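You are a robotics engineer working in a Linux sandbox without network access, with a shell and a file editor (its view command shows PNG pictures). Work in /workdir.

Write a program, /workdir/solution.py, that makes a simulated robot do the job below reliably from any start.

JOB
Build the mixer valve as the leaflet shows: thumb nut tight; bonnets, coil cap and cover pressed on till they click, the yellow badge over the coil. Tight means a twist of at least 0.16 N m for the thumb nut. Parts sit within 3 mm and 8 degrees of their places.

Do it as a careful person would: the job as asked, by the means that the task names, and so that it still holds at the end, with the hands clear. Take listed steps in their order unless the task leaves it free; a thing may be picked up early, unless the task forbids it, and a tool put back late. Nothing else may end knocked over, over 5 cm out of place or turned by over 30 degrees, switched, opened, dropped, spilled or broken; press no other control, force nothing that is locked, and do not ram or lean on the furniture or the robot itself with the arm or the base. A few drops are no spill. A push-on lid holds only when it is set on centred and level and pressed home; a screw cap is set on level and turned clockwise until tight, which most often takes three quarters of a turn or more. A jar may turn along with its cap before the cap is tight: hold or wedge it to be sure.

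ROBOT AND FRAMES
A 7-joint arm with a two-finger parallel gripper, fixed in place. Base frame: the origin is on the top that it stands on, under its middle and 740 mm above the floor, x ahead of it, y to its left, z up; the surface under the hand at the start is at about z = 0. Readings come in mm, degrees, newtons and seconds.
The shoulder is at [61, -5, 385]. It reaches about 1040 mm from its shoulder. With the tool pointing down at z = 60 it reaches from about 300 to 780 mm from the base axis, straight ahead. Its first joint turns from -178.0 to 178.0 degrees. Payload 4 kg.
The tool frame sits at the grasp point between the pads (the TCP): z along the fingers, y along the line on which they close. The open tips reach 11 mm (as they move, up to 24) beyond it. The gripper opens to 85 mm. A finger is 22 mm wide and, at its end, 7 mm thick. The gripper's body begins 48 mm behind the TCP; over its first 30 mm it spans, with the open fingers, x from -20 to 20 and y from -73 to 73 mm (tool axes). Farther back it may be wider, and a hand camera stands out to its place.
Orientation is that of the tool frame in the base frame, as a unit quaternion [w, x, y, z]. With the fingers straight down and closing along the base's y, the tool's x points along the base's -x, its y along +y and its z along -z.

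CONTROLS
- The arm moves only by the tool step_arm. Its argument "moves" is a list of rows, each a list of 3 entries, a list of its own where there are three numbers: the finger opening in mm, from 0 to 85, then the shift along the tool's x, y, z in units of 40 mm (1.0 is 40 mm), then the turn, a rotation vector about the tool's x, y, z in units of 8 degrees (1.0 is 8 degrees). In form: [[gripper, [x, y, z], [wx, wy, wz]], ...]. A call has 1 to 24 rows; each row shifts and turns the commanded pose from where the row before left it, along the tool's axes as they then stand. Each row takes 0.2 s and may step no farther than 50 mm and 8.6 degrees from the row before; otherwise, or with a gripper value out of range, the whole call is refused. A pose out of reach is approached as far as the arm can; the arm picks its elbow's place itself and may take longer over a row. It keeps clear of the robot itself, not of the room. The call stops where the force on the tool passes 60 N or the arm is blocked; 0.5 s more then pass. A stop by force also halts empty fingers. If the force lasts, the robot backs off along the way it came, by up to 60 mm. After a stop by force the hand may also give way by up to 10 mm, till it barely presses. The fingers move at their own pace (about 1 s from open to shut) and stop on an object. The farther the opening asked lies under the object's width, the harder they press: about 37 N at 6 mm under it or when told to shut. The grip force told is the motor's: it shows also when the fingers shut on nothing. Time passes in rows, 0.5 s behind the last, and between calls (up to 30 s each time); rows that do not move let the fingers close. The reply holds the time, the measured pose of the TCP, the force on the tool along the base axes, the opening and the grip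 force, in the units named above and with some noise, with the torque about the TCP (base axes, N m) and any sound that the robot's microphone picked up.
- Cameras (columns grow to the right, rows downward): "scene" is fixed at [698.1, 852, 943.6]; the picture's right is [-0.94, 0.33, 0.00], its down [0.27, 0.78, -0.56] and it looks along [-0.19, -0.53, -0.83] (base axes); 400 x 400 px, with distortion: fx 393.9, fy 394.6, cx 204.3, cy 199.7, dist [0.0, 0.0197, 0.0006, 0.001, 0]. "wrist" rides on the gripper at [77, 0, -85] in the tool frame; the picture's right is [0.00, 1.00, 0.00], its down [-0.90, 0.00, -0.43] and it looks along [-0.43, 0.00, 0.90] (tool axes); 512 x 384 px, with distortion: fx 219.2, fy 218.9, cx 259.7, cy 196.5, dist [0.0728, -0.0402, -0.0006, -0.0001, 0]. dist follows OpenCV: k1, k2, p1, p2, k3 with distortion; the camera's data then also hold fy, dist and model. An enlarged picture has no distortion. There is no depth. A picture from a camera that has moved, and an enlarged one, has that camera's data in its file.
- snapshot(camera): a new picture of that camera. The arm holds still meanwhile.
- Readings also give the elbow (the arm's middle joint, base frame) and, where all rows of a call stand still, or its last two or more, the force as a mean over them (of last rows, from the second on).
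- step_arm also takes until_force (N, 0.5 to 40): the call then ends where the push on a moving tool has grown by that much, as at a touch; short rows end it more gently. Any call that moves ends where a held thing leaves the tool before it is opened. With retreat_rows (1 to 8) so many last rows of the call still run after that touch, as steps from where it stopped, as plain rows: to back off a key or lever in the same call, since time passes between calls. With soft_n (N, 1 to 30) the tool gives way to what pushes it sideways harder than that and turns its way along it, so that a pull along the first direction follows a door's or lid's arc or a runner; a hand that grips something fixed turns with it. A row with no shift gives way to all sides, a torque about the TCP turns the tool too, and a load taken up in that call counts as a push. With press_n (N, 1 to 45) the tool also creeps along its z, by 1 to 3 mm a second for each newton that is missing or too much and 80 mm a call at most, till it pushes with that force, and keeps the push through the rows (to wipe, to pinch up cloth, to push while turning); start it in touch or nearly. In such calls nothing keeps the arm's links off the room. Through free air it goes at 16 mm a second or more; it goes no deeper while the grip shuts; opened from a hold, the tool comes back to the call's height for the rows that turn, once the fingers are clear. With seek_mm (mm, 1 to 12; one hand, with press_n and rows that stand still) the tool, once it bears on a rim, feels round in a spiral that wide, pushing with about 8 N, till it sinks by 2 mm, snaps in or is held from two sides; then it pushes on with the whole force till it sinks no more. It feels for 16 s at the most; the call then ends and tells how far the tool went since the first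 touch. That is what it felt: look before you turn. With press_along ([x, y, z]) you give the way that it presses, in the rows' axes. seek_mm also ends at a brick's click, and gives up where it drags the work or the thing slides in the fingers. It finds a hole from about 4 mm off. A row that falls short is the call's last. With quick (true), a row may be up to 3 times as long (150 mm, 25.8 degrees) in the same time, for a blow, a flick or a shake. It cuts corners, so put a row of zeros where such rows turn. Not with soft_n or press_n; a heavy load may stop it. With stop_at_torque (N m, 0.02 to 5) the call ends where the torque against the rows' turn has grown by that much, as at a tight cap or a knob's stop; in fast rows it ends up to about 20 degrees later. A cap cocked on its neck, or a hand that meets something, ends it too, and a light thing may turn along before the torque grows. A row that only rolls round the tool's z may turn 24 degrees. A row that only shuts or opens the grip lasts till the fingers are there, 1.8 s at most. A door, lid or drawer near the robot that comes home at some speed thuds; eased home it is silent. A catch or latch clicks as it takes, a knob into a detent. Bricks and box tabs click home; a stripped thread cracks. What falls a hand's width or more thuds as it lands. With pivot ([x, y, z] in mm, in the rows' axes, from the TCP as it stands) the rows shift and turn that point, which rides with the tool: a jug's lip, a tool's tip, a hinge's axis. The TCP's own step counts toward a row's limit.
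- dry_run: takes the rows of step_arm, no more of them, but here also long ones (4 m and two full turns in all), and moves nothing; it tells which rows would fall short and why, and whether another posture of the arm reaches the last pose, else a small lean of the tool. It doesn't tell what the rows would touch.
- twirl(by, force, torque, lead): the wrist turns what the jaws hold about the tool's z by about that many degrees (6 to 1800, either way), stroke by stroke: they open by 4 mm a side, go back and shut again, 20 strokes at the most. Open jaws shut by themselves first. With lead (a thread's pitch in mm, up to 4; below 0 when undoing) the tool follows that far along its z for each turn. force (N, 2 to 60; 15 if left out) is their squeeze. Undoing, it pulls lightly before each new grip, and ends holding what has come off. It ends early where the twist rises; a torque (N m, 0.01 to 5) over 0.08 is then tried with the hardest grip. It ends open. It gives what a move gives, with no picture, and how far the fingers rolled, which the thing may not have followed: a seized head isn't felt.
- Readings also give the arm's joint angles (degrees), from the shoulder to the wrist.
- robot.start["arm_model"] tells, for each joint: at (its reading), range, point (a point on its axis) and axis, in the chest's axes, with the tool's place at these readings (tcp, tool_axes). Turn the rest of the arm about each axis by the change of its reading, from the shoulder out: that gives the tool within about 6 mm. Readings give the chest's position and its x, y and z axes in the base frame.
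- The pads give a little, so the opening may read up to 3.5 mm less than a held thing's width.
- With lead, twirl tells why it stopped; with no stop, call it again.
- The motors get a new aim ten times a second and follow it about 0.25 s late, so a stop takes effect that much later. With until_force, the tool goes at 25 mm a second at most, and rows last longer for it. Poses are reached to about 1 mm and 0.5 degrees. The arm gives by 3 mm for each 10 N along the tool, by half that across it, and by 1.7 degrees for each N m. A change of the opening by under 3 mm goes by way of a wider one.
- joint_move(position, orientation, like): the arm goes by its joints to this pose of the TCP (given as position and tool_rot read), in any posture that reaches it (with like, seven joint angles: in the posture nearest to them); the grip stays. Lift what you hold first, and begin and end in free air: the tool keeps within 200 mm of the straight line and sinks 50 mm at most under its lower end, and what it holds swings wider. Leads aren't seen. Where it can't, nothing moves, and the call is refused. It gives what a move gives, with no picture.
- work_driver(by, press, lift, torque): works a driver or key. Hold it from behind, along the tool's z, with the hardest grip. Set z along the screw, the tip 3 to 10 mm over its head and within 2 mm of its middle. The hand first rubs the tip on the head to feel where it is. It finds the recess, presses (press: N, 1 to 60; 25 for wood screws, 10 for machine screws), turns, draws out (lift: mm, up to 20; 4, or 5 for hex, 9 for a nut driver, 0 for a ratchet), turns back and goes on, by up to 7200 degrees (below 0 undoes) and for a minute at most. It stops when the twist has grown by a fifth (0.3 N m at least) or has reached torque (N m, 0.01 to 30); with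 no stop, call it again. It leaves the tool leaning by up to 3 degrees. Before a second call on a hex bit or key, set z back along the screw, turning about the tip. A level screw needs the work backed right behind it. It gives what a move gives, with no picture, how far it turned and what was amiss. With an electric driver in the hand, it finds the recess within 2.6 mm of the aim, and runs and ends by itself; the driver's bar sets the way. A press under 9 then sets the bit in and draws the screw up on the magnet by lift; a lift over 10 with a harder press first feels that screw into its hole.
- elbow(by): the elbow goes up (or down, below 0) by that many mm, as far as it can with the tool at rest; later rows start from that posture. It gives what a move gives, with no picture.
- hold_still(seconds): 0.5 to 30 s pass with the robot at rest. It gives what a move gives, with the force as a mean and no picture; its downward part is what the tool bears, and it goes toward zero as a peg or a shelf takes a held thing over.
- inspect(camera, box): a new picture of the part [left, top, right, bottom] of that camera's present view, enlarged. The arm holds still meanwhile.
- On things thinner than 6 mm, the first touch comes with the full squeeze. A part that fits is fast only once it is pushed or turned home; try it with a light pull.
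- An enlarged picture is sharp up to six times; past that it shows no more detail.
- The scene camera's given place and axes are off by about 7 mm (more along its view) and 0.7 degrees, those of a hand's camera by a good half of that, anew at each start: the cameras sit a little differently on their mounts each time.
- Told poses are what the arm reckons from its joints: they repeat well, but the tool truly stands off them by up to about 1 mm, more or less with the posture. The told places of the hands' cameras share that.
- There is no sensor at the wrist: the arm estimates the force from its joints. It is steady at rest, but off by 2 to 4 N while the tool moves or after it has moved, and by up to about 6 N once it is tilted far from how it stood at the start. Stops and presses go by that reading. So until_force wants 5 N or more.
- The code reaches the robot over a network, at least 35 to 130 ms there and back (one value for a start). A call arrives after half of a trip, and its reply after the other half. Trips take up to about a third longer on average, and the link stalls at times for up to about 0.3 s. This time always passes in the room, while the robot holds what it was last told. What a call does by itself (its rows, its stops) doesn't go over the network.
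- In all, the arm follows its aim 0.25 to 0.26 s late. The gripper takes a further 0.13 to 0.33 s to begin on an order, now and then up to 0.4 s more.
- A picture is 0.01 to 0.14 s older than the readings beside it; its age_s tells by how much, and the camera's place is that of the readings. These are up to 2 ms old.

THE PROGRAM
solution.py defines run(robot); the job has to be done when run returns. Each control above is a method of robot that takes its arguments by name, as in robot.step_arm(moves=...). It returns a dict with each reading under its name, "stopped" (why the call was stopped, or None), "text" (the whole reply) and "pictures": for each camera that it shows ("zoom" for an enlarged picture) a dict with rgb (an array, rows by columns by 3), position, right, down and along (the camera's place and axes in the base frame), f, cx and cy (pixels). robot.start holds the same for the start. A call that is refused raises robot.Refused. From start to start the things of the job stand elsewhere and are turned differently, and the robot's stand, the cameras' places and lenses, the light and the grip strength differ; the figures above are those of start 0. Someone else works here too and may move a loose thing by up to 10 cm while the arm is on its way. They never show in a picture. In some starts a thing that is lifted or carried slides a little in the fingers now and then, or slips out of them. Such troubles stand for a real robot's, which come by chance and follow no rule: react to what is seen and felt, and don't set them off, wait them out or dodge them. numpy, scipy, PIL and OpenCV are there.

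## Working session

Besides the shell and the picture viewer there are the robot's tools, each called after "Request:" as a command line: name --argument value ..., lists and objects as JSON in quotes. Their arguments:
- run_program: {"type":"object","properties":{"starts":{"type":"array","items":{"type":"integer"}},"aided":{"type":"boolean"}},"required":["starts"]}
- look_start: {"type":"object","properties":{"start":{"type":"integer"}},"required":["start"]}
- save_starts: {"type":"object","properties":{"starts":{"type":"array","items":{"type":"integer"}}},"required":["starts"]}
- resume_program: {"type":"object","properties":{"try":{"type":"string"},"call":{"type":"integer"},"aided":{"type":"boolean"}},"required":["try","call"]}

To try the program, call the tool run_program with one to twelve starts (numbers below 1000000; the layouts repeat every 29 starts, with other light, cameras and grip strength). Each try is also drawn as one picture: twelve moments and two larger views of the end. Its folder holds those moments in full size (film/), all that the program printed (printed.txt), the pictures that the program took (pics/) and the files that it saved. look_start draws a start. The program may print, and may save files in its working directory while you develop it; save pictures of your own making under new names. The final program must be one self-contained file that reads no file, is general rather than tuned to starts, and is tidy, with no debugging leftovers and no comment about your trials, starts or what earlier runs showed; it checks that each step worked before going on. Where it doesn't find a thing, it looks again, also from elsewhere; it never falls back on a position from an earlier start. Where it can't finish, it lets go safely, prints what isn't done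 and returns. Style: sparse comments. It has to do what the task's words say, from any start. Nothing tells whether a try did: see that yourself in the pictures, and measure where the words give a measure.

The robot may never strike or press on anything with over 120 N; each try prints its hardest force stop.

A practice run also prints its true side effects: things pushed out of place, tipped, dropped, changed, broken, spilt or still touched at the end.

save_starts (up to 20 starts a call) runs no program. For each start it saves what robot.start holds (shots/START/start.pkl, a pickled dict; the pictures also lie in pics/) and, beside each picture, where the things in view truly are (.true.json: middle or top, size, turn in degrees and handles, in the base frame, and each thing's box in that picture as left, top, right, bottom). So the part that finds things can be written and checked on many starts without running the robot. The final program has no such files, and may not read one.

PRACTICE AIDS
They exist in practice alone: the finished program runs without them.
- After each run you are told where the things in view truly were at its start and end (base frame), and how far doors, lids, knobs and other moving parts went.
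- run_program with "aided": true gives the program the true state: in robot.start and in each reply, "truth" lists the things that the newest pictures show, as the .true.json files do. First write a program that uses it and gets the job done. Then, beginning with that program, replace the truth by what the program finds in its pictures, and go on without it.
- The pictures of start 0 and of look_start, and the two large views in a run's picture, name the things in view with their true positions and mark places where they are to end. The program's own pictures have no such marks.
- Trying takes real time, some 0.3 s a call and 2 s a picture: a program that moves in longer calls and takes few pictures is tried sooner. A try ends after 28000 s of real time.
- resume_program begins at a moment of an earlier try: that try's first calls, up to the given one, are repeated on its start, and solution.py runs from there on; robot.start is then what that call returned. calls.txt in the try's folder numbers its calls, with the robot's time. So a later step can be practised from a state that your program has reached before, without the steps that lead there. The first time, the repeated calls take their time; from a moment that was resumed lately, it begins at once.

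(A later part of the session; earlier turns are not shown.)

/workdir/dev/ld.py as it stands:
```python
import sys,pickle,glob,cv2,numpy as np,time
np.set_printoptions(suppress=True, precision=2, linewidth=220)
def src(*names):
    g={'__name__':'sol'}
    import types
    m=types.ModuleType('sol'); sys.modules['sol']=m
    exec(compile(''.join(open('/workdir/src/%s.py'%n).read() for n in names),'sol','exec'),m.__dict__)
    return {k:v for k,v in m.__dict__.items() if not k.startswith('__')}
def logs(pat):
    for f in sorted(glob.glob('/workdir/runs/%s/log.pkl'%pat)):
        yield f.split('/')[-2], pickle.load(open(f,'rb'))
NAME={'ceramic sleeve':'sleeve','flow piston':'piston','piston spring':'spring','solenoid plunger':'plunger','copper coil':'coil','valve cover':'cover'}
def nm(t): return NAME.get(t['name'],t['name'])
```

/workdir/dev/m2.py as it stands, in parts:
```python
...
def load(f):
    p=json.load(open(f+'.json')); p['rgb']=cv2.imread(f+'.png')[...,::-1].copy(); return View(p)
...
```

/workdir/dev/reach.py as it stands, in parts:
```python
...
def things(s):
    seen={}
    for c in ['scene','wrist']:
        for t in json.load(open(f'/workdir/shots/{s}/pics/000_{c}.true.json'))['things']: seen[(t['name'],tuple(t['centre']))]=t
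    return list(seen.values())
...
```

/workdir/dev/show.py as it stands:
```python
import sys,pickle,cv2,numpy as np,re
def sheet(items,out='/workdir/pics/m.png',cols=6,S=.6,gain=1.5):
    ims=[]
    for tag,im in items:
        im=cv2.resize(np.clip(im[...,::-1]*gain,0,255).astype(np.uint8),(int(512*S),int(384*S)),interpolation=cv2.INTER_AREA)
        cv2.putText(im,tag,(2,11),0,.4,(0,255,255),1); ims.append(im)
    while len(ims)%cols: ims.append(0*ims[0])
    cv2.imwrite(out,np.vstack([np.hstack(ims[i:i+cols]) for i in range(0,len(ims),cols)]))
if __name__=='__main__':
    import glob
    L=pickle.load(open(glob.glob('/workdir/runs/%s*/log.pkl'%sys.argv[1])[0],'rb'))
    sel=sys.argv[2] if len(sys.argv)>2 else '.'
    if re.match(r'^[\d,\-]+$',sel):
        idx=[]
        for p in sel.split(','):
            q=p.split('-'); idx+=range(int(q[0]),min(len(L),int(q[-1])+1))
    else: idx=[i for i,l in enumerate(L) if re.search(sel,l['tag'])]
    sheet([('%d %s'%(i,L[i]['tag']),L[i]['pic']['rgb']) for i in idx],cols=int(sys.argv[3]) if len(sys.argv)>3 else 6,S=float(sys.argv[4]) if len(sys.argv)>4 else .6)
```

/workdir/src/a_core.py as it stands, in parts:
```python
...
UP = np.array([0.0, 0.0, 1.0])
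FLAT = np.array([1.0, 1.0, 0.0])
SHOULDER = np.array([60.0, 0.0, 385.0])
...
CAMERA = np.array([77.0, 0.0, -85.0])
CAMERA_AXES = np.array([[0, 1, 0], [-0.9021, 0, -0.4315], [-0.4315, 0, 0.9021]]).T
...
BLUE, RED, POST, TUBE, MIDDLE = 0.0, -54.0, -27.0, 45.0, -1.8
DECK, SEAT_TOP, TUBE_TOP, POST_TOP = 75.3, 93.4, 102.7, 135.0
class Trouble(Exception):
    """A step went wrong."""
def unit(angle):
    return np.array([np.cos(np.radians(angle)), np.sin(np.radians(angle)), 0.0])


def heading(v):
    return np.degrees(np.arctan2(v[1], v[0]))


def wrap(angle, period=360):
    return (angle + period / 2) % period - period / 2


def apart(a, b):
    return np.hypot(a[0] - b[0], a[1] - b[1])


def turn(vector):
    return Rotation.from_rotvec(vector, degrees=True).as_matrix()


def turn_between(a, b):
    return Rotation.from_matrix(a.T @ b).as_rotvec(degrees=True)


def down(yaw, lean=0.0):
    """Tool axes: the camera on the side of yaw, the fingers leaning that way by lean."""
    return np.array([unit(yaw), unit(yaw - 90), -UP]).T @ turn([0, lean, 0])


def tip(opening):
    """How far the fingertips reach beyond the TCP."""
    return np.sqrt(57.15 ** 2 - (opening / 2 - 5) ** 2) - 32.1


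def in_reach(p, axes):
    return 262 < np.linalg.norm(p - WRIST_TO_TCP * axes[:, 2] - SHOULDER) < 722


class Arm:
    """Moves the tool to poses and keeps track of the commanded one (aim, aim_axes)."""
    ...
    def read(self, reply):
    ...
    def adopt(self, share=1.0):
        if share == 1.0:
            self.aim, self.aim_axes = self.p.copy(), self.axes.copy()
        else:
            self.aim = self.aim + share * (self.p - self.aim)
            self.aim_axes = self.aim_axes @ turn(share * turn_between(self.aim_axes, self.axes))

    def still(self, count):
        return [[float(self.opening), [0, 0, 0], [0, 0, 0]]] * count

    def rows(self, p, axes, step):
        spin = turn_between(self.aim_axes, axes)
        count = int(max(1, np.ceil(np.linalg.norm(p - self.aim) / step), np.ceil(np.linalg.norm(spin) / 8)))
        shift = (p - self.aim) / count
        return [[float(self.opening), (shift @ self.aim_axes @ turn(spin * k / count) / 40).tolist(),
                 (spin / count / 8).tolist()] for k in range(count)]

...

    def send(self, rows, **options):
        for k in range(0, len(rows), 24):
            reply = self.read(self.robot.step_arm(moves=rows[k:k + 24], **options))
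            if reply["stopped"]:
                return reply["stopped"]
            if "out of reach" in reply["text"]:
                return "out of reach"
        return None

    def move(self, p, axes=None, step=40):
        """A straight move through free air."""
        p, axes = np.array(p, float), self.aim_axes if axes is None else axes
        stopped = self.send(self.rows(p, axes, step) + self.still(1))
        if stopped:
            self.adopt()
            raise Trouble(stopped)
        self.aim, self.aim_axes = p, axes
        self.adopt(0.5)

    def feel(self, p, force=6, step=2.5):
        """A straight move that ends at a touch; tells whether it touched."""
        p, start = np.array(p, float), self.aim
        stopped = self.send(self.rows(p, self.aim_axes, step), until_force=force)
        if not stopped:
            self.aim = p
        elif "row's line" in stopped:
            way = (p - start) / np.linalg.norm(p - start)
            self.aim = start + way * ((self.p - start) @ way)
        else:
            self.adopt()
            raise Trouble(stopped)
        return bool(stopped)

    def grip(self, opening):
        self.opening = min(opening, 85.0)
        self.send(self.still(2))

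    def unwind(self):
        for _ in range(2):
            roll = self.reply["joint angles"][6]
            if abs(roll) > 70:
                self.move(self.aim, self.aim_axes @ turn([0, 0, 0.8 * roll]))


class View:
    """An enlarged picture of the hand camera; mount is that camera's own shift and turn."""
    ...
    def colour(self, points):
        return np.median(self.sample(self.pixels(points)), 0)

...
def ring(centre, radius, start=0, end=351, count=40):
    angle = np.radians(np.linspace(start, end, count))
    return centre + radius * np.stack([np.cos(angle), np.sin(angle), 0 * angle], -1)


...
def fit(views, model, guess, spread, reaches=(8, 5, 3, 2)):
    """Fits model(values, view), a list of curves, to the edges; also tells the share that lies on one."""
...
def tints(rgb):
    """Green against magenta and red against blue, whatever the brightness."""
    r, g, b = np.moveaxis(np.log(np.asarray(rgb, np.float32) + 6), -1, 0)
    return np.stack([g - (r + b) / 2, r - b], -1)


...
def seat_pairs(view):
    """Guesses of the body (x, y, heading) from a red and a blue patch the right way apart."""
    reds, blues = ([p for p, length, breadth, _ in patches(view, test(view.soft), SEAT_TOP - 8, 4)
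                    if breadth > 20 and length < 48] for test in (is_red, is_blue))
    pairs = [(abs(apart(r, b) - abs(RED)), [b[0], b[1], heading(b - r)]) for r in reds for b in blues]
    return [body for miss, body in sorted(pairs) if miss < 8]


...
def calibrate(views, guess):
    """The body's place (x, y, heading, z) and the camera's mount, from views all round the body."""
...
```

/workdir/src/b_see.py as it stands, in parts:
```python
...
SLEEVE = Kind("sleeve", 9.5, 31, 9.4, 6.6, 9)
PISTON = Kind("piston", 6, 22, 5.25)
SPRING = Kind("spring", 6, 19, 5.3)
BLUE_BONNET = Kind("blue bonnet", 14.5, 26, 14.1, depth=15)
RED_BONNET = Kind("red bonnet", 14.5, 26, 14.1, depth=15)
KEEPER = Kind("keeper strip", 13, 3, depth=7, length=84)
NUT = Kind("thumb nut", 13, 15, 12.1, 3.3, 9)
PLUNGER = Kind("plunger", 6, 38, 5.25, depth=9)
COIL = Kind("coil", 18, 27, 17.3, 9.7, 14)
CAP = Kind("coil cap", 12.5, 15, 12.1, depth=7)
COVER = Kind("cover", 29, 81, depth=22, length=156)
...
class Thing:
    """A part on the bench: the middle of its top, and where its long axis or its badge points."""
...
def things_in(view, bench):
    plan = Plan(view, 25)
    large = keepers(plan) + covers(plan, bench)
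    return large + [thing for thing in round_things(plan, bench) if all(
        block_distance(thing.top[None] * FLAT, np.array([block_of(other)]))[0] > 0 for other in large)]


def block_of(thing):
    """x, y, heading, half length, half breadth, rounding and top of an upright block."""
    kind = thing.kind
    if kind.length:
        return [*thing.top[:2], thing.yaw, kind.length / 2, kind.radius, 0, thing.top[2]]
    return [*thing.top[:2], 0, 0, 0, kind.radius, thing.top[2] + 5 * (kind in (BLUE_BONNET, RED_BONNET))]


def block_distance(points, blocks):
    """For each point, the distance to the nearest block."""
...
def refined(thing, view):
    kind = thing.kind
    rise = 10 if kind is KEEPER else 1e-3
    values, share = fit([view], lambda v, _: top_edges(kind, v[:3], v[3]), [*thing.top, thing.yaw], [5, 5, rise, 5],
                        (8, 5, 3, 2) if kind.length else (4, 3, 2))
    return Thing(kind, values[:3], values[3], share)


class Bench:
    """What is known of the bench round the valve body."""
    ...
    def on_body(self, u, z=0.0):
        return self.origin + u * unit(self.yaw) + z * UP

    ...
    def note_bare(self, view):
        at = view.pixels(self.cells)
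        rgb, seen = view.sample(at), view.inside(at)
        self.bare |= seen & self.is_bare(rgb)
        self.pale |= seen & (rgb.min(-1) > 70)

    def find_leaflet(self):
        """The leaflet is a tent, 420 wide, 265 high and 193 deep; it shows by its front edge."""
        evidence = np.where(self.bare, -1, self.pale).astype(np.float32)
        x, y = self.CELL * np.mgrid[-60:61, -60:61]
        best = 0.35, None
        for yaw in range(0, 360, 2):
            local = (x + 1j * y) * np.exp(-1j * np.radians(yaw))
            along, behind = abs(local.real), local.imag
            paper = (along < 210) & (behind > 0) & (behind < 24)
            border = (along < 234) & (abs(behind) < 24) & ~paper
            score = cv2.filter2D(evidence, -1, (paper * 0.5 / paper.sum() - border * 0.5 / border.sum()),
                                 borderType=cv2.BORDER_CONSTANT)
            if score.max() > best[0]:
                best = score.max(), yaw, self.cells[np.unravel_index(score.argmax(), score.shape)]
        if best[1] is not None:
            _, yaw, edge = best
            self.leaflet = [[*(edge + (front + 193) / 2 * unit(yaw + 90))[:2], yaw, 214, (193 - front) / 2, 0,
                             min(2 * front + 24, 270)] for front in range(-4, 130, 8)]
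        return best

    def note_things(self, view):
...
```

```bash
cd /workdir && python - <<'E'
s=open('src/b_see.py').read()
s=s.replace("np.array([block_of(other)]))[0] > 0 for other in large)]","np.array([block_of(other)]))[0] > 20 * (other.kind is KEEPER)\n        for other in large)]")
s=s.replace("        return best\n","")
open('src/b_see.py','w').write(s)
s=open('src/a_core.py').read()
i=s.index('    def rows(self'); j=s.index('    def send(')
s=s[:i]+'''    def rows(self, poses, step):
        rows, p, axes = [], self.aim, self.aim_axes
        for to, to_axes in poses:
            spin = turn_between(axes, to_axes)
            count = int(max(1, np.ceil(np.linalg.norm(to - p) / step), np.ceil(np.linalg.norm(spin) / 8)))
            rows += [[float(self.opening), ((to - p) @ axes @ turn(spin * k / count) / count / 40).tolist(),
                      (spin / count / 8).tolist()] for k in range(count)]
            p, axes = to, to_axes
        return rows

'''+s[j:]
i=s.index('    def move(self'); j=s.index('    def feel(')
s=s[:i]+'''    def follow(self, poses, step=40):
        """Straight moves through free air."""
        stopped = self.send(self.rows(poses, step) + self.still(1))
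        if stopped:
            self.adopt()
            raise Trouble(stopped)
        self.aim, self.aim_axes = poses[-1]
        self.adopt(0.5)

    def move(self, p, axes=None, step=40):
        self.follow([(p, self.aim_axes if axes is None else axes)], step)

'''+s[j:]
s=s.replace("self.rows(p, self.aim_axes, step), until","self.rows([(p, self.aim_axes)], step), until").replace("p, start = np.array(p, float), self.aim","start = self.aim")
open('src/a_core.py','w').write(s)
E
cat > src/c_job.py <<'E'


def box(x, y, z, gap=7):
    """Points all over the faces of a box, given by its three spans."""
    grid = np.stack(np.meshgrid(*(np.linspace(a, b, int(np.ceil(abs(b - a) / gap)) + 1) for a, b in (x, y, z))), -1)
    points = grid.reshape(-1, 3)
    return points[np.any((points == points.min(0)) | (points == points.max(0)), 1)]


PALM = np.vstack([box((-20, 20), (-73, 73), (-48, -78), 10), box((45, 115), (-25, 25), (-72, -150), 13)]
                 + [ring(z * UP, radius, 0, 345, 24) for z, radius in (
                     (-78, 30), (-78, 40), (-100, 42), (-130, 45), (-170, 50), (-220, 55), (-280, 60), (-340, 60))])


def hand(opening):
    """Points on the hand, in tool axes."""
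    finger = np.vstack([box((-11 - 0.05 * s, 11 + 0.05 * s), (opening / 2, opening / 2 + 7 + 0.45 * s),
                            (tip(opening) - s,) * 2) for s in (0, 6, 12, 20, 28, 38, 48, 58)])
    return np.vstack([finger, finger * [1, -1, 1], PALM])


def room(points, p, axes, blocks):
    near = np.hypot(*(blocks[:, :2] - p[:2]).T) < blocks[:, 3] + 220
    return block_distance(p + points @ axes.T, blocks[near]).min() if near.any() else 100.0


def attitude(p, axes):
    """The tool's yaw, counted from straight outward, and its lean."""
    yaw = heading(axes[:, 1]) + 90
    return wrap(yaw - heading(p - SHOULDER)), np.degrees(np.arctan2(axes[:, 2] @ unit(yaw), -axes[2, 2]))


def workable(p, axes):
    return in_reach(p, axes) and abs(attitude(p, axes)[0]) < 130


@dataclass
class Hold:
    """A part's top and axes in the tool frame."""
    kind: Kind
    top: np.ndarray
    axes: np.ndarray

    def tool_for(self, top, yaw):
        axes = turn([0, 0, yaw]) @ self.axes.T
        return top - axes @ self.top, axes

    def points(self):
        kind = self.kind
        if kind.length:
            shape = box((-kind.length / 2, kind.length / 2), (-kind.radius, kind.radius), (-kind.height, 0), 12)
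        else:
            shape = np.vstack([ring(z * UP, kind.radius, 0, 330, 12) for z in (0, -kind.height)])
        return self.top + shape @ self.axes.T


@dataclass(frozen=True)
class Step:
    """Where a part goes: along the body, with its foot meeting the rim at one height and seated at another."""
    kind: Kind
    u: float
    rim: float
    seated: float
    socket: bool = False
    clicks: bool = False


STEPS = [Step(SLEEVE, RED, SEAT_TOP, 74.7, socket=True), Step(SLEEVE, BLUE, SEAT_TOP, 74.7, socket=True),
         Step(PISTON, RED, 106.3, 74.7, socket=True), Step(PISTON, BLUE, 106.3, 74.7, socket=True),
         Step(SPRING, RED, 106.3, 96.5, socket=True), Step(SPRING, BLUE, 106.3, 96.5, socket=True),
         Step(RED_BONNET, RED, 116, 94.7, clicks=True), Step(BLUE_BONNET, BLUE, 116, 94.7, clicks=True),
         Step(KEEPER, POST, POST_TOP, 120.7), Step(NUT, POST, POST_TOP, 122.9),
         Step(PLUNGER, TUBE, TUBE_TOP, 74.7, socket=True), Step(COIL, TUBE, 113, 74.6),
         Step(CAP, TUBE, 113, 103.8, clicks=True), Step(COVER, MIDDLE, 139, 67.9, clicks=True)]


class Job:
    def __init__(self, robot):
        self.robot = robot
        self.arm = Arm(robot)
        self.lens = robot.start["pictures"]["wrist"]
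        self.mount = np.zeros(6)
        self.bench = None
        self.hold = None

    def picture(self, box):
        return View(self.robot.inspect(camera="wrist", box=[int(v) for v in box])["pictures"]["zoom"], self.mount)

    def look(self, point, span):
        """An enlarged picture that shows span mm to each side of the point."""
        arm, lens = self.arm, self.lens
        d = (point - arm.p - arm.axes @ CAMERA) @ arm.axes @ CAMERA_AXES - self.mount[:3]
        d[2] = max(d[2], 20)
        half = np.clip(span / d[2] * lens["f"], 32, 191) * np.array([4 / 3, 1])
        middle = np.clip(d[:2] / d[2] * lens["f"] + [lens["cx"], lens["cy"]], half, np.array([512, 384]) - half)
        return self.picture([*(middle - half), *(middle + half)])

    def camera_to(self, eye, yaw, lean):
        axes = down(yaw, lean)
        self.arm.move(eye - axes @ CAMERA, axes)

    def find_body(self):
        arm = self.arm
        arm.move(arm.aim * FLAT + 350 * UP)
        arm.unwind()
        scene = self.robot.start["pictures"]["scene"]
        ahead = heading(scene["position"] - scene["along"] * scene["position"][2] / scene["along"][2] - SHOULDER)
        for radius, side in (520, 0), (420, 20), (420, -20), (380, 45), (380, -45):
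            spot = SHOULDER * FLAT + radius * unit(ahead + side)
            self.camera_to(spot + 450 * UP, ahead + side, 20)
            for span in 170, 300:
                for x, y, yaw in seat_pairs(self.look(spot + DECK * UP, span)):
                    view = self.look(np.array([x, y, SEAT_TOP]), 75)
                    for near in seat_pairs(view):
                        body, share = fit([view], body_edges, [*near, 0], [30, 30, 20, 3], (12, 8, 5, 3))
                        if share > 0.5:
                            return body
        raise Trouble("the valve body is not to be seen")

    def measure_body(self, rough):
        middle, yaw = np.array([*rough[:2], 0]) - 5 * unit(rough[2]), rough[2]
        views = []
        for ahead, left, z, spin, lean in (
                (0, 0, 440, 0, 0), (30, 0, 300, 80, 0), (30, 0, 300, 0, 30), (10, -60, 300, 0, 0), (10, 100, 300, 0, 0),
                (30, 0, 290, -80, 0), (90, 0, 270, 0, 0), (0, 0, 290, 0, 0)):
            self.camera_to(middle + ahead * unit(yaw) + left * unit(yaw + 90) + z * UP, yaw + spin, lean)
            views.append(self.look(middle + 88 * UP, 72))
        values = calibrate(views, rough)
        self.mount = values[4:]
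        tint = tints(views[0].colour(np.vstack([ring(middle + k * 75 * unit(yaw + 90), 25) for k in (-1, 1)])))
        self.bench = Bench(np.array([values[0], values[1], values[3]]), values[2], tint)

    def travel(self, p, axes, least=0.0):
        """Goes up, across and down, no higher than it takes to pass well clear of everything."""
        arm, blocks = self.arm, self.bench.blocks()
        points = hand(arm.width if self.hold else max(arm.opening, arm.width))
        if self.hold:
            points = np.vstack([points, self.hold.points()])
        start, end = np.array(attitude(arm.aim, arm.aim_axes)), np.array(attitude(p, axes))
        count = int(max(2, apart(arm.aim, p) / 30, abs(end[0] - start[0]) / 12))
        best = -np.inf, None
        for rise in 0, 25, 50, 80, 110, 150, 190, 240:
            level, poses = max(arm.aim[2], p[2], least) + rise, []
            for share in np.linspace(0, 1, count + 1):
                at = (arm.aim + share * (p - arm.aim)) * FLAT + level * UP
                yaw, lean = start + share * (end - start)
                poses.append((at, down(yaw + heading(at - SHOULDER), lean)))
            if all(in_reach(*pose) for pose in poses) or rise == 0:
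                margin = min(room(points, *pose, blocks) for pose in poses)
                best = max(best, (margin, poses), key=lambda pair: pair[0])
                if margin > 18:
                    break
        if best[0] < 3:
            raise Trouble("no free way")
        poses = best[1]
        arm.follow([poses[0]] * 2 + poses[1:] + [poses[-1], (p, axes)])

    def overlook(self, spot):
        """Brings the camera high over the spot, as nearly as the arm reaches."""
        yaw, far = heading(spot - SHOULDER), apart(spot, SHOULDER)
        axes = down(yaw, np.interp(far, [260, 400, 720, 860], [0, 20, 20, 40]))
        eye = SHOULDER * FLAT + np.clip(far, 280, 860) * unit(yaw) + 440 * UP
        self.travel(eye - axes @ CAMERA, axes)

    def survey(self, aside=0):
        bench, views = self.bench, []
        self.arm.opening = 85
        for u in -215, -25, 165, 340:
            row = bench.on_body(u)
            self.overlook(row + aside * unit(bench.yaw + 90) - 45 * unit(bench.yaw))
            views += [self.look(row + (aside + side) * unit(bench.yaw + 90), 125) for side in (-115, 115)]
        for view in views:
            bench.note_bare(view)
        if not bench.leaflet:
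            bench.find_leaflet()
        for view in views:
            bench.note_things(view)

    def search(self, kind, near):
        bench = self.bench
        for attempt in range(5):
            known = [thing for thing in bench.things if thing.kind is kind]
            if known:
                return max(known, key=lambda thing: thing.score)
            if attempt == 0 and near is not None:
                self.overlook(near - 45 * unit(heading(near - SHOULDER)))
                bench.note_things(self.look(near, 130))
            elif attempt < 4:
                self.survey((0, 0, 130, -130)[attempt])
        raise Trouble(f"no {kind.name} is to be seen")

    def grasps(self, thing, step):
        """The ways to take the thing, the best first: cost, hold, the thing's heading in it, and the opening."""
        kind, bench = thing.kind, self.bench
        blocks, own = bench.blocks(thing), np.array([block_of(thing)])
        outward = heading(thing.top - SHOULDER)
        ways = []
        for opening in {85} if kind is COVER else {2 * kind.radius + 16, 2 * kind.radius + 9}:
            points = hand(opening)
            for yaw in [thing.yaw] if kind.length else outward + np.arange(-120, 121, 15):
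                for flip in (0, 180) if kind.length else (0,):
                    for lean in 0, 10, -10, 20, -20, 30, -30, 40, 50:
                        axes = down(flip, lean)
                        hold = Hold(kind, kind.depth * axes[2] + tip(2 * kind.radius) * UP, axes.T)
                        p, axes = hold.tool_for(thing.top, yaw)
                        lowest = thing.top[2] - kind.depth - 11 * abs(np.sin(np.radians(lean)))
                        if lowest < 1.5 or not workable(p, axes) or not in_reach(p + 60 * UP, axes):
                            continue
                        margin = min(room(points, p, axes, blocks), room(PALM, p, axes, own) + 5)
                        cost = (abs(lean) / 10 + abs(attitude(p, axes)[0]) / 60 + max(14 - margin, 0) ** 2 / 15
                                + (opening < 2 * kind.radius + 10) + 30 * (margin < 1.5) + 50 * (kind is NUT and lean != 0))
                        ways.append((cost, hold, yaw, opening))
        return sorted(ways, key=lambda way: way[0])

    def look_down(self, point, yaw, lean, span):
        """A picture from straight above the point."""
        points, blocks = hand(self.arm.opening), self.bench.blocks()
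        for height in 190, 230, 280, 340:
            for slant in min(lean, 25), min(lean, 25) + 10, 35, 45:
                axes = down(yaw, slant)
                p = point + (height + (span > 60) * 50) * UP - axes @ CAMERA
                if in_reach(p, axes) and room(points, p, axes, blocks) > 15:
                    self.travel(p, axes)
                    return self.look(point, span)
        self.overlook(point)
        return self.look(point, span)

    def pick(self, step):
        kind, arm, bench = step.kind, self.arm, self.bench
        near = None
        for _ in range(8):
            thing = self.search(kind, near)
            near = thing.top
            ways = self.grasps(thing, step)
            if not ways:
                raise Trouble(f"the {kind.name} is out of reach")
            _, hold, yaw, arm.opening = ways[0]
            p, axes = hold.tool_for(thing.top, yaw)
            self.tag = kind.name + ' top'
            view = self.look_down(thing.top, heading(axes[:, 1]) + 90, attitude(p, axes)[1], 25 + kind.length / 2.4)
            bench.things.remove(thing)
            seen = [other for other in bench.note_things(view) if other.kind is kind]
            if not seen:
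                continue
            thing = min(seen, key=lambda other: apart(other.top, near))
            exact = refined(thing, view)
            thing.top, thing.yaw = exact.top, exact.yaw
            if apart(thing.top, near) > 8:
                continue
            if kind.length:
                yaw += wrap(thing.yaw - yaw, 180)
            p, axes = hold.tool_for(thing.top, yaw)
            self.travel(p + (kind.depth + 30) * UP, axes)
            self.tag = kind.name + ' hover'
            view = self.look(thing.top, 25 + kind.length / 2.4)
            again = refined(thing, view)
            print(kind.name, thing.top, round(yaw), np.round(attitude(p, axes)), 'cost %.1f' % ways[0][0], 'share %.2f %.2f' % (exact.score, again.score), again.top - thing.top)
            if again.score < 0.3 or apart(again.top, thing.top) > 2.5:
                bench.things.remove(thing)
                continue
            arm.move(p + (kind.depth + 4) * UP, step=20)
            arm.feel(p, 8, 5)
            arm.grip(0)
            bench.things.remove(thing)
            if abs(arm.width - 2 * kind.radius + 1) > 3:
                print('missed', arm.width)
                arm.grip(ways[0][3])
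                arm.move(p + 60 * UP)
                continue
            self.hold = Hold(kind, (thing.top - arm.p) @ arm.axes * [1, 0, 1], hold.axes)
            self.tag = kind.name + ' gripped'
            self.see_hold()
            arm.move(p + 40 * UP, step=20)
            self.tag = kind.name + ' lifted'
            self.see_hold()
            return
        raise Trouble(f"the {kind.name} could not be picked up")

    def see_hold(self):
        arm, kind = self.arm, self.hold.kind
        top = arm.p + arm.axes @ self.hold.top
        return self.look(top - kind.height / 3 * UP, 24 + kind.length / 2)

    def foot(self):
        arm, hold = self.arm, self.hold
        return (arm.p + arm.axes @ hold.top)[2] - hold.kind.height - self.bench.origin[2]

    def place(self, step):
        kind, arm, bench, hold = step.kind, self.arm, self.bench, self.hold
        base, axes = hold.tool_for(bench.on_body(step.u, kind.height), bench.yaw)
        if kind is KEEPER and not workable(base, axes):
            base, axes = hold.tool_for(bench.on_body(step.u, kind.height), bench.yaw + 180)
        self.travel(base + (max(step.rim, 120) + 20) * UP, axes)
        arm.move(base + (step.rim + 4) * UP, step=20)
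        self.tag = kind.name + ' over'
        self.see_hold()
        if arm.width < 2 * kind.radius - 4:
            raise Trouble('lost')
        end = 128.5 if kind is NUT else step.seated + 0.5 if step.clicks else step.seated - 1
        if step.socket:
            corner = 11 * abs(axes[2, 0])
            end = max(end, step.rim + 1.5 + corner + kind.depth - kind.height)
        del arm.heard[:]
        if kind is COVER:
            arm.feel(base + 85 * UP, 6, 5)
        touched = arm.feel(base + end * UP)
        print('   down', touched, round(self.foot(), 1), round(end, 1), arm.reply['contact_force'], arm.width, arm.heard)
        if self.foot() > end + 3.5:
            arm.send(arm.still(2), press_n=8, seek_mm=4)
            arm.adopt()
            print('   seek', round(self.foot(), 1), (arm.p - base)[:2], arm.reply['text'].splitlines()[-1])
            base = arm.aim * FLAT + base[2] * UP
            if self.foot() > end + 1:
                arm.feel(base + end * UP)
            if self.foot() > end + 3.5:
                raise Trouble('does not go in')
        if step.clicks:
            for _ in range(8):
                if arm.heard or arm.reply["contact_force"][2] > 26:
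                    break
                arm.move(arm.aim - 1.5 * UP)
                arm.aim = arm.aim - 0.0 * UP
            print('   press', round(self.foot(), 1), arm.reply['contact_force'], arm.heard)
        if kind is NUT:
            for _ in range(6):
                reply = arm.read(self.robot.twirl(by=720, force=15, torque=0.24, lead=1.0))
                print('   twirl', round(self.foot(), 1), reply['wrist_torque'], reply['stopped'], reply['text'].splitlines()[-2:])
                if "torque" in (reply["stopped"] or "") or "rose to the torque" in reply["text"]:
                    break
            arm.adopt()
        arm.grip(2 * kind.radius + 14)
        self.hold = None
        arm.move(arm.aim + 45 * UP, step=20)
        arm.unwind()
        top = bench.on_body(step.u, step.seated + kind.height)
        bench.body.append(block_of(Thing(kind, top, bench.yaw)))
        self.tag = kind.name + ' done'
        self.look_down(top, bench.yaw, 0, 30 + kind.length / 2.4)

    def build(self):
        self.measure_body(self.find_body())
        self.tag = 'survey'
        self.survey()
        print(self.bench.origin, self.bench.yaw, self.mount, len(self.bench.things), len(self.bench.leaflet))
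        for step in STEPS:
            self.pick(step)
            self.place(step)
E
cat > dev/dbg.py <<'E'


import pickle as _pk, sys as _sys, traceback as _tb
np.set_printoptions(suppress=True, precision=2, linewidth=200)
LOG = []
def _picture(self, box):
    r = self.robot.inspect(camera="wrist", box=[int(v) for v in box])
    f = _sys._getframe(1); names = []
    while f and len(names) < 3:
        if f.f_code.co_name not in ('look', '<listcomp>', '<lambda>'): names.append(f.f_code.co_name)
        f = f.f_back
    pic = dict(r['pictures']['zoom']); pic['png'] = cv2.imencode('.jpg', pic.pop('rgb'), [1, 98, cv2.IMWRITE_JPEG_SAMPLING_FACTOR, cv2.IMWRITE_JPEG_SAMPLING_FACTOR_444])[1]
    h = self.hold
    LOG.append(dict(tag=getattr(self, 'tag', '') + ' ' + '<'.join(names[:2]), pic=pic, p=self.arm.p, R=self.arm.axes, w=self.arm.width,
                    truth=r.get('truth'), mount=self.mount, t=self.arm.reply['time'], hold=h and (h.kind.name, h.top, h.axes),
                    body=self.bench and (self.bench.origin, self.bench.yaw, self.bench.tint)))
    return View(r["pictures"]["zoom"], self.mount)
Job.picture = _picture
def run(robot):
    out = open('out.txt', 'w'); so = _sys.stdout; _sys.stdout = out
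    try: main(robot)
    except Exception: _tb.print_exc(file=out); print('FAILED', file=so); _tb.print_exc(limit=-2, file=so)
    finally:
        _sys.stdout = so; out.close(); _pk.dump(LOG, open('log.pkl', 'wb'))
def main(robot):
    Job(robot).build()
E
python - <<'E'
s=open('/workdir/dev/ld.py').read()
s=s.replace("        yield f.split('/')[-2], pickle.load(open(f,'rb'))","""        L=pickle.load(open(f,'rb'))
        for l in L:
            if 'png' in l['pic']: l['pic']['rgb']=cv2.imdecode(l['pic'].pop('png'),1)
        yield f.split('/')[-2], L""")
open('/workdir/dev/ld.py','w').write(s)
s=open('/workdir/dev/show.py').read()
s=s.replace("L=pickle.load(open(glob.glob('/workdir/runs/%s*/log.pkl'%sys.argv[1])[0],'rb'))","from ld import logs\n    L=next(logs(sys.argv[1]))[1]")
open('/workdir/dev/show.py','w').write(s)
E
cat > mk <<'E'
#!/bin/bash
cd /workdir; cat src/a_core.py src/b_see.py src/c_job.py "$@" > solution.py && python -c "import ast;ast.parse(open('solution.py').read())"
E
chmod +x mk; ./mk dev/dbg.py; df -h /workdir | tail -1; du -sh runs
```

```text
/dev/vda        252G  1.8G   80G   3% /
352M	runs
```

Request:
run_program --starts '[3,24]' --aided true

```text
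start 3: the program ran to its end; ended at 371 s after 253 calls; force stops 0; side effects: none; picture: runs/012_start3/film.png
truly, at the start (base frame, mm): ceramic sleeve middle [465.0, -336.0, 16.0], turned -173.0 degrees; flow piston middle [403.0, -86.0, 11.0], turned 163.0 degrees; piston spring middle [354.0, -284.0, 10.0], turned -151.0 degrees; ceramic sleeve middle [479.0, -186.0, 16.0], turned 144.0 degrees; flow piston middle [433.0, -154.0, 11.0], turned 170.0 degrees; piston spring middle [285.0, -337.0, 10.0], turned 171.0 degrees; keeper strip middle [662.0, -347.0, 16.0], turned 178.0 degrees; solenoid plunger middle [680.0, -135.0, 19.0], turned -178.0 degrees; copper coil middle [769.0, -109.0, 14.0], turned 156.0 degrees; blue bonnet middle [346.0, -115.0, 16.0], turned 157.0 degrees; red bonnet middle [368.0, -357.0, 16.0], turned 180.0 degrees; thumb nut middle [686.0, -259.0, 8.0], turned -150.0 degrees; coil cap middle [911.0, -198.0, 8.0], turned 166.0 degrees; valve cover middle [860.0, -328.0, 41.0], turned -174.0 degrees; keeper rest middle [662.0, -347.0, 7.0], turned 178.0 degrees; leaflet middle [653.0, -493.0, 133.0], turned 178.0 degrees
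truly, at the end (base frame, mm): keeper strip middle [525.0, -265.0, 122.0], turned 180.0 degrees; solenoid plunger middle [680.0, -135.0, 19.0], turned -178.0 degrees; copper coil middle [769.0, -109.0, 14.0], turned 156.0 degrees; blue bonnet middle [552.0, -265.0, 110.0], turned 179.0 degrees; red bonnet middle [498.0, -265.0, 110.0], turned -102.0 degrees; thumb nut middle [686.0, -259.0, 8.0], turned -150.0 degrees; coil cap middle [911.0, -198.0, 8.0], turned 166.0 degrees; valve cover middle [860.0, -328.0, 41.0], turned -174.0 degrees; keeper rest middle [662.0, -347.0, 7.0], turned 178.0 degrees; leaflet middle [653.0, -493.0, 133.0], turned 178.0 degrees
FAILED
Traceback (most recent call last):
  File "solution.py", line 890, in build
    self.pick(step)
    ~~~~~~~~~^^^^^^
  File "solution.py", line 821, in pick
    raise Trouble(f"the {kind.name} could not be picked up")
<run_path>.Trouble: the thumb nut could not be picked up

start 24: the program ran to its end; ended at 819 s after 387 calls; force stops 0; side effects: none; picture: runs/012_start24/film.png
truly, at the start (base frame, mm): ceramic sleeve middle [390.0, 215.0, 16.0], turned -133.0 degrees; flow piston middle [351.0, 121.0, 11.0], turned -111.0 degrees; piston spring middle [332.0, 143.0, 10.0], turned -134.0 degrees; ceramic sleeve middle [504.0, 73.0, 16.0], turned -120.0 degrees; flow piston middle [386.0, 95.0, 11.0], turned -113.0 degrees; piston spring middle [485.0, 41.0, 10.0], turned -131.0 degrees; keeper strip middle [712.0, 301.0, 16.0], turned -141.0 degrees; solenoid plunger middle [535.0, 374.0, 19.0], turned -128.0 degrees; copper coil middle [586.0, 422.0, 14.0], turned -160.0 degrees; blue bonnet middle [289.0, 50.0, 16.0], turned -107.0 degrees; red bonnet middle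 [501.0, -65.0, 16.0], turned -149.0 degrees; thumb nut middle [635.0, 327.0, 8.0], turned -115.0 degrees; coil cap middle [763.0, 456.0, 8.0], turned -133.0 degrees; valve cover middle [840.0, 400.0, 41.0], turned -129.0 degrees
truly, at the end (base frame, mm): keeper strip middle [559.0, 183.0, 122.0], turned -135.0 degrees; solenoid plunger middle [610.0, 235.0, 93.0], turned -122.0 degrees; copper coil middle [586.0, 422.0, 14.0], turned -160.0 degrees; blue bonnet middle [578.0, 203.0, 110.0], turned -74.0 degrees; red bonnet middle [540.0, 165.0, 110.0], turned 26.0 degrees; thumb nut middle [559.0, 184.0, 131.0], turned -121.0 degrees; coil cap middle [763.0, 456.0, 8.0], turned -133.0 degrees; valve cover middle [840.0, 400.0, 41.0], turned -129.0 degrees; keeper rest middle [712.0, 301.0, 7.0], turned -141.0 degrees; leaflet middle [774.0, 38.0, 133.0], turned -153.0 degrees
FAILED
Traceback (most recent call last):
  File "solution.py", line 890, in build
    self.pick(step)
    ~~~~~~~~~^^^^^^
  File "solution.py", line 821, in pick
    raise Trouble(f"the {kind.name} could not be picked up")
<run_path>.Trouble: the coil could not be picked up
```

```bash
cd /workdir; cat runs/012_start3/out.txt runs/012_start24/out.txt | grep -v '^ *File\|^    ' | cut -c1-260; cd dev; python - <<'E'
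from ld import *
from show import sheet
it=[]
for n,L in logs('012_*'):
    it+=[('%d %s'%(i,l['tag']),l['pic']['rgb']) for i,l in enumerate(L)][-6:]
sheet(it,cols=6,S=.55,gain=1)
E
```

```text
[ 553.03 -264.98   -0.23] -0.08675413873883955 [ 3.05  3.86 -8.1  -0.38 -0.57  0.03] 14 17
sleeve [ 465.73 -336.41   31.  ] -130 [-90.   0.] cost 1.5 share 0.81 0.85 [-0.41 -0.03 -0.  ]
   down False 74.2 73.7 [-0.6, 1.3, 0.4] 18.5 []
sleeve [ 479.81 -185.53   31.  ] -99 [-75.   0.] cost 1.3 share 0.84 0.82 [-0.21 -0.53 -0.  ]
   down False 74.5 73.7 [-0.9, 0.3, 3.5] 18.7 []
piston [ 433.96 -153.71   22.  ] -22 [0. 0.] cost 0.0 share 0.70 0.80 [ 0.02  0.3  -0.  ]
   down False 93.6 93.8 [0.2, 0.1, 0.3] 11.7 []
piston [404.54 -86.24  22.  ] -14 [-0.  0.] cost 0.0 share 0.75 0.80 [-0.1   0.24 -0.  ]
   down False 93.9 93.8 [0.2, -1.6, 0.4] 12.1 []
spring [ 354.79 -284.65   19.  ] -44 [0. 0.] cost 0.0 share 0.88 0.82 [-0.03 -0.34  0.  ]
   down False 96.5 96.8 [0.6, 1.1, -0.7] 11.7 []
spring [ 286.13 -337.84   19.  ] -56 [0. 0.] cost 0.0 share 0.77 0.85 [ 0.28 -0.12  0.  ]
   down False 96.5 96.8 [-0.5, -1.1, -0.4] 11.7 []
red bonnet [ 369.19 -357.5    26.  ] -79 [-30.   0.] cost 0.5 share 0.60 0.62 [-0.11 -0.22 -0.  ]
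   down False 95.5 95.2 [0.4, -0.5, 0.1] 28.4 []
   press 94.5 [-3.8, 0.9, 10.7] ['heard: snap']
blue bonnet [ 347.28 -115.85   26.  ] -22 [0. 0.] cost 0.0 share 0.43 0.47 [-0.33  0.3   0.  ]
   down True 96.1 95.2 [0.3, 0.6, 2.2] 28.8 []
   press 94.7 [-3.6, 2.3, 12.7] ['heard: snap']
keeper strip [ 662.95 -346.96   16.56] -2 [28.  0.] cost 4.8 share 0.81 0.83 [-0.25  0.31  0.08]
   down False 119.9 119.7 [0.1, -0.7, 2.3] 26.0 []
thumb nut [ 687.37 -259.01   15.  ] -22 [0. 0.] cost 0.0 share 0.37 0.21 [ 0.07 -0.11  0.  ]
thumb nut [ 687.38 -259.11   15.  ] -22 [0. 0.] cost 0.0 share 0.40 0.22 [0.05 0.04 0.  ]
thumb nut [ 687.08 -258.81   15.  ] -22 [0. 0.] cost 0.0 share 0.41 0.29 [ 0.05 -0.09 -0.  ]
thumb nut [ 687.45 -258.98   15.  ] -22 [0. 0.] cost 0.0 share 0.39 0.27 [-0.18 -0.12 -0.  ]
thumb nut [ 687.15 -258.95   15.  ] -22 [0. 0.] cost 0.0 share 0.36 0.28 [-0.11  0.12  0.  ]
thumb nut [ 687.15 -258.82   15.  ] -22 [0. 0.] cost 0.0 share 0.37 0.26 [-0.07  0.1  -0.  ]
thumb nut [ 687.22 -259.18   15.  ] -22 [0. 0.] cost 0.0 share 0.39 0.25 [-0.07 -0.07 -0.  ]
thumb nut [ 687.36 -259.09   15.  ] -22 [0. 0.] cost 0.0 share 0.40 0.24 [-0.11  0.07 -0.  ]
Traceback (most recent call last):
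<run_path>.Trouble: the thumb nut could not be picked up
[578.43 203.18  -0.33] 44.94086617852748 [-0.42 -0.17  0.27 -0.33 -0.52 -0.42] 14 17
sleeve [504.79  73.55  31.  ] 24 [15.  0.] cost 0.2 share 0.80 0.71 [ 0.47  0.12 -0.  ]
   down False 74.4 73.7 [-0.9, -2.2, 2.1] 18.9 []
sleeve [391.35 215.1   31.  ] 33 [0. 0.] cost 0.0 share 0.76 0.70 [ 0.06  0.5  -0.  ]
   down False 74.5 73.7 [-1.2, -0.6, 3.0] 17.9 []
piston [386.98  95.16  22.  ] 1 [-15.   0.] cost 0.2 share 0.73 0.75 [-0.23  0.13 -0.  ]
   down False 93.9 93.8 [-0.5, -2.0, -0.2] 12.0 []
piston [352.15 120.63  22.  ] -38 [-60.   0.] cost 1.0 share 0.73 0.75 [ 0.22 -0.04 -0.  ]
   down False 94.0 93.8 [-1.0, -0.6, 0.8] 12.0 []
spring [486.06  41.18  19.  ] 6 [0. 0.] cost 0.0 share 0.43 0.52 [-0.01  0.09 -0.  ]
   down False 96.9 96.8 [-0.4, -0.1, -0.4] 11.5 []
spring [332.37 143.31  19.  ] 28 [0. 0.] cost 0.0 share 0.77 0.50 [ 0.12 -0.14 -0.  ]
   down False 97.3 96.8 [-0.6, -0.7, 0.2] 11.5 []
red bonnet [501.43 -64.46  26.  ] -128 [-120.    0.] cost 2.0 share 0.60 0.52 [ 0.18 -0.29 -0.  ]
   down True 103.7 95.2 [-0.5, -0.1, -0.1] 28.8 []
   seek 94.3 [-0.76 -0.09] stopped in row 2: it sank and bears again, or is held from two sides; the commanded pose is now the measured one
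   press 94.3 [-2.6, -1.7, -0.8] ['heard: snap']
blue bonnet [289.71  49.49  26.  ] 12 [  0. -10.] cost 1.0 share 0.40 0.52 [-0.03  0.26 -0.  ]
   down False 95.7 95.2 [-1.2, -0.4, 1.8] 28.8 []
   press 94.6 [-5.9, -0.3, 10.8] ['heard: snap']
keeper strip [712.39 301.27  16.1 ] -141 [14.  0.] cost 0.2 share 0.83 0.74 [-0.41 -0.05  0.57]
   down False 119.7 119.7 [-0.4, -1.6, -1.2] 26.0 []
thumb nut [635.27 327.32  15.  ] 45 [15.  0.] cost 0.2 share 0.34 0.25 [ 0.03  0.23 -0.  ]
thumb nut [635.43 327.57  15.  ] 30 [-0.  0.] cost 0.2 share 0.21 0.19 [ 0.08 -0.12 -0.  ]
thumb nut [635.33 327.24  15.  ] 30 [0. 0.] cost 0.2 share 0.31 0.22 [-0.02  0.11 -0.  ]
thumb nut [635.51 327.53  15.  ] 30 [-0.  0.] cost 0.2 share 0.35 0.28 [-0.06  0.06 -0.  ]
thumb nut [635.13 327.57  15.  ] 30 [-0.  0.] cost 0.2 share 0.32 0.28 [ 0.12  0.03 -0.  ]
thumb nut [635.15 327.19  15.  ] 30 [0. 0.] cost 0.2 share 0.30 0.30 [ 0.12  0.11 -0.  ]
   down False 129.5 128.5 [-2.1, 0.0, 2.0] 25.5 []
   twirl 127.4 [-0.38, -0.01, 0.07] None ['fingers rolled: 720.0', 'strokes: 5']
   twirl 125.7 [-0.02, -0.11, -0.14] None ['fingers rolled: 720.0', 'strokes: 5']
   twirl 123.9 [-0.26, -0.11, 0.13] None ['fingers rolled: 720.0', 'strokes: 5']
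   twirl 124.1 [-0.25, -0.16, -0.02] the twist at the wrist rose to the torque asked for ['strokes: 2', 'stopped: the twist at the wrist rose to the torque asked for']
plunger [535.71 374.06  38.  ] 38 [0. 0.] cost 0.0 share 0.75 0.75 [ 0.04 -0.2  -0.  ]
   down False 75.1 75.2 [-0.5, -1.0, -0.5] 12.0 []
Traceback (most recent call last):
<run_path>.Trouble: the coil could not be picked up
```

View /workdir/pics/m.png

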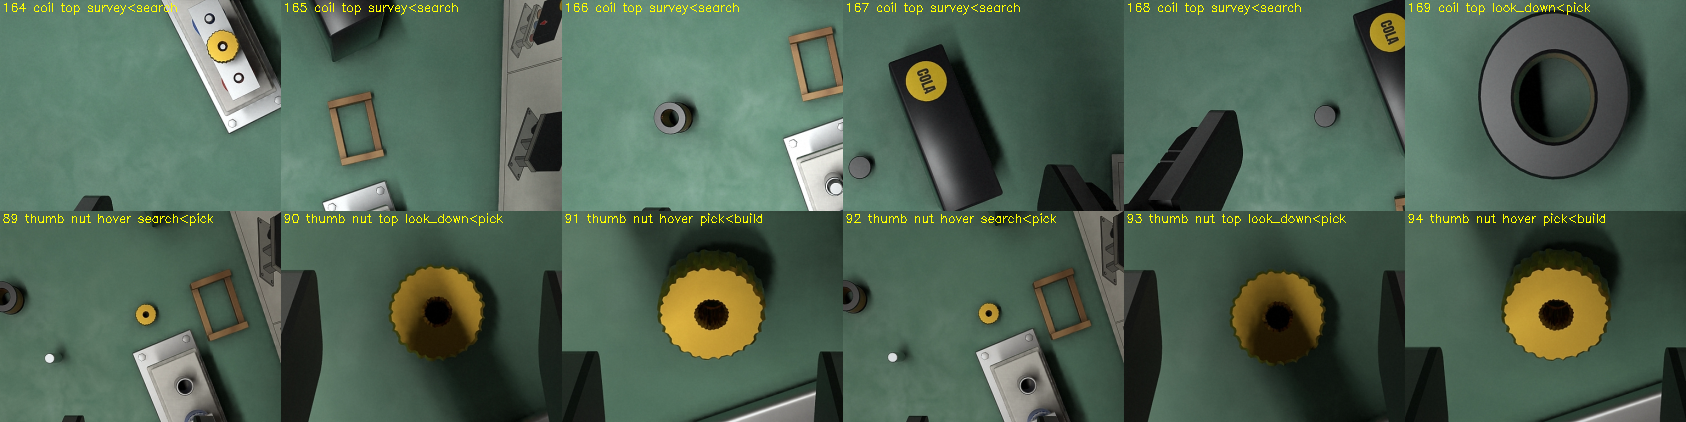

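```bash
cd /workdir/dev; python - <<'E'
from ld import *
from show import sheet
for n,L in logs('012_start24'):
    it=[('%d %s'%(i,l['tag'][:18]),l['pic']['rgb']) for i,l in enumerate(L) if any(k in l['tag'] for k in('gripped','over see','done look'))]
sheet(it,cols=6,S=.55,gain=1.2)
E
```

```text
(no output)
```

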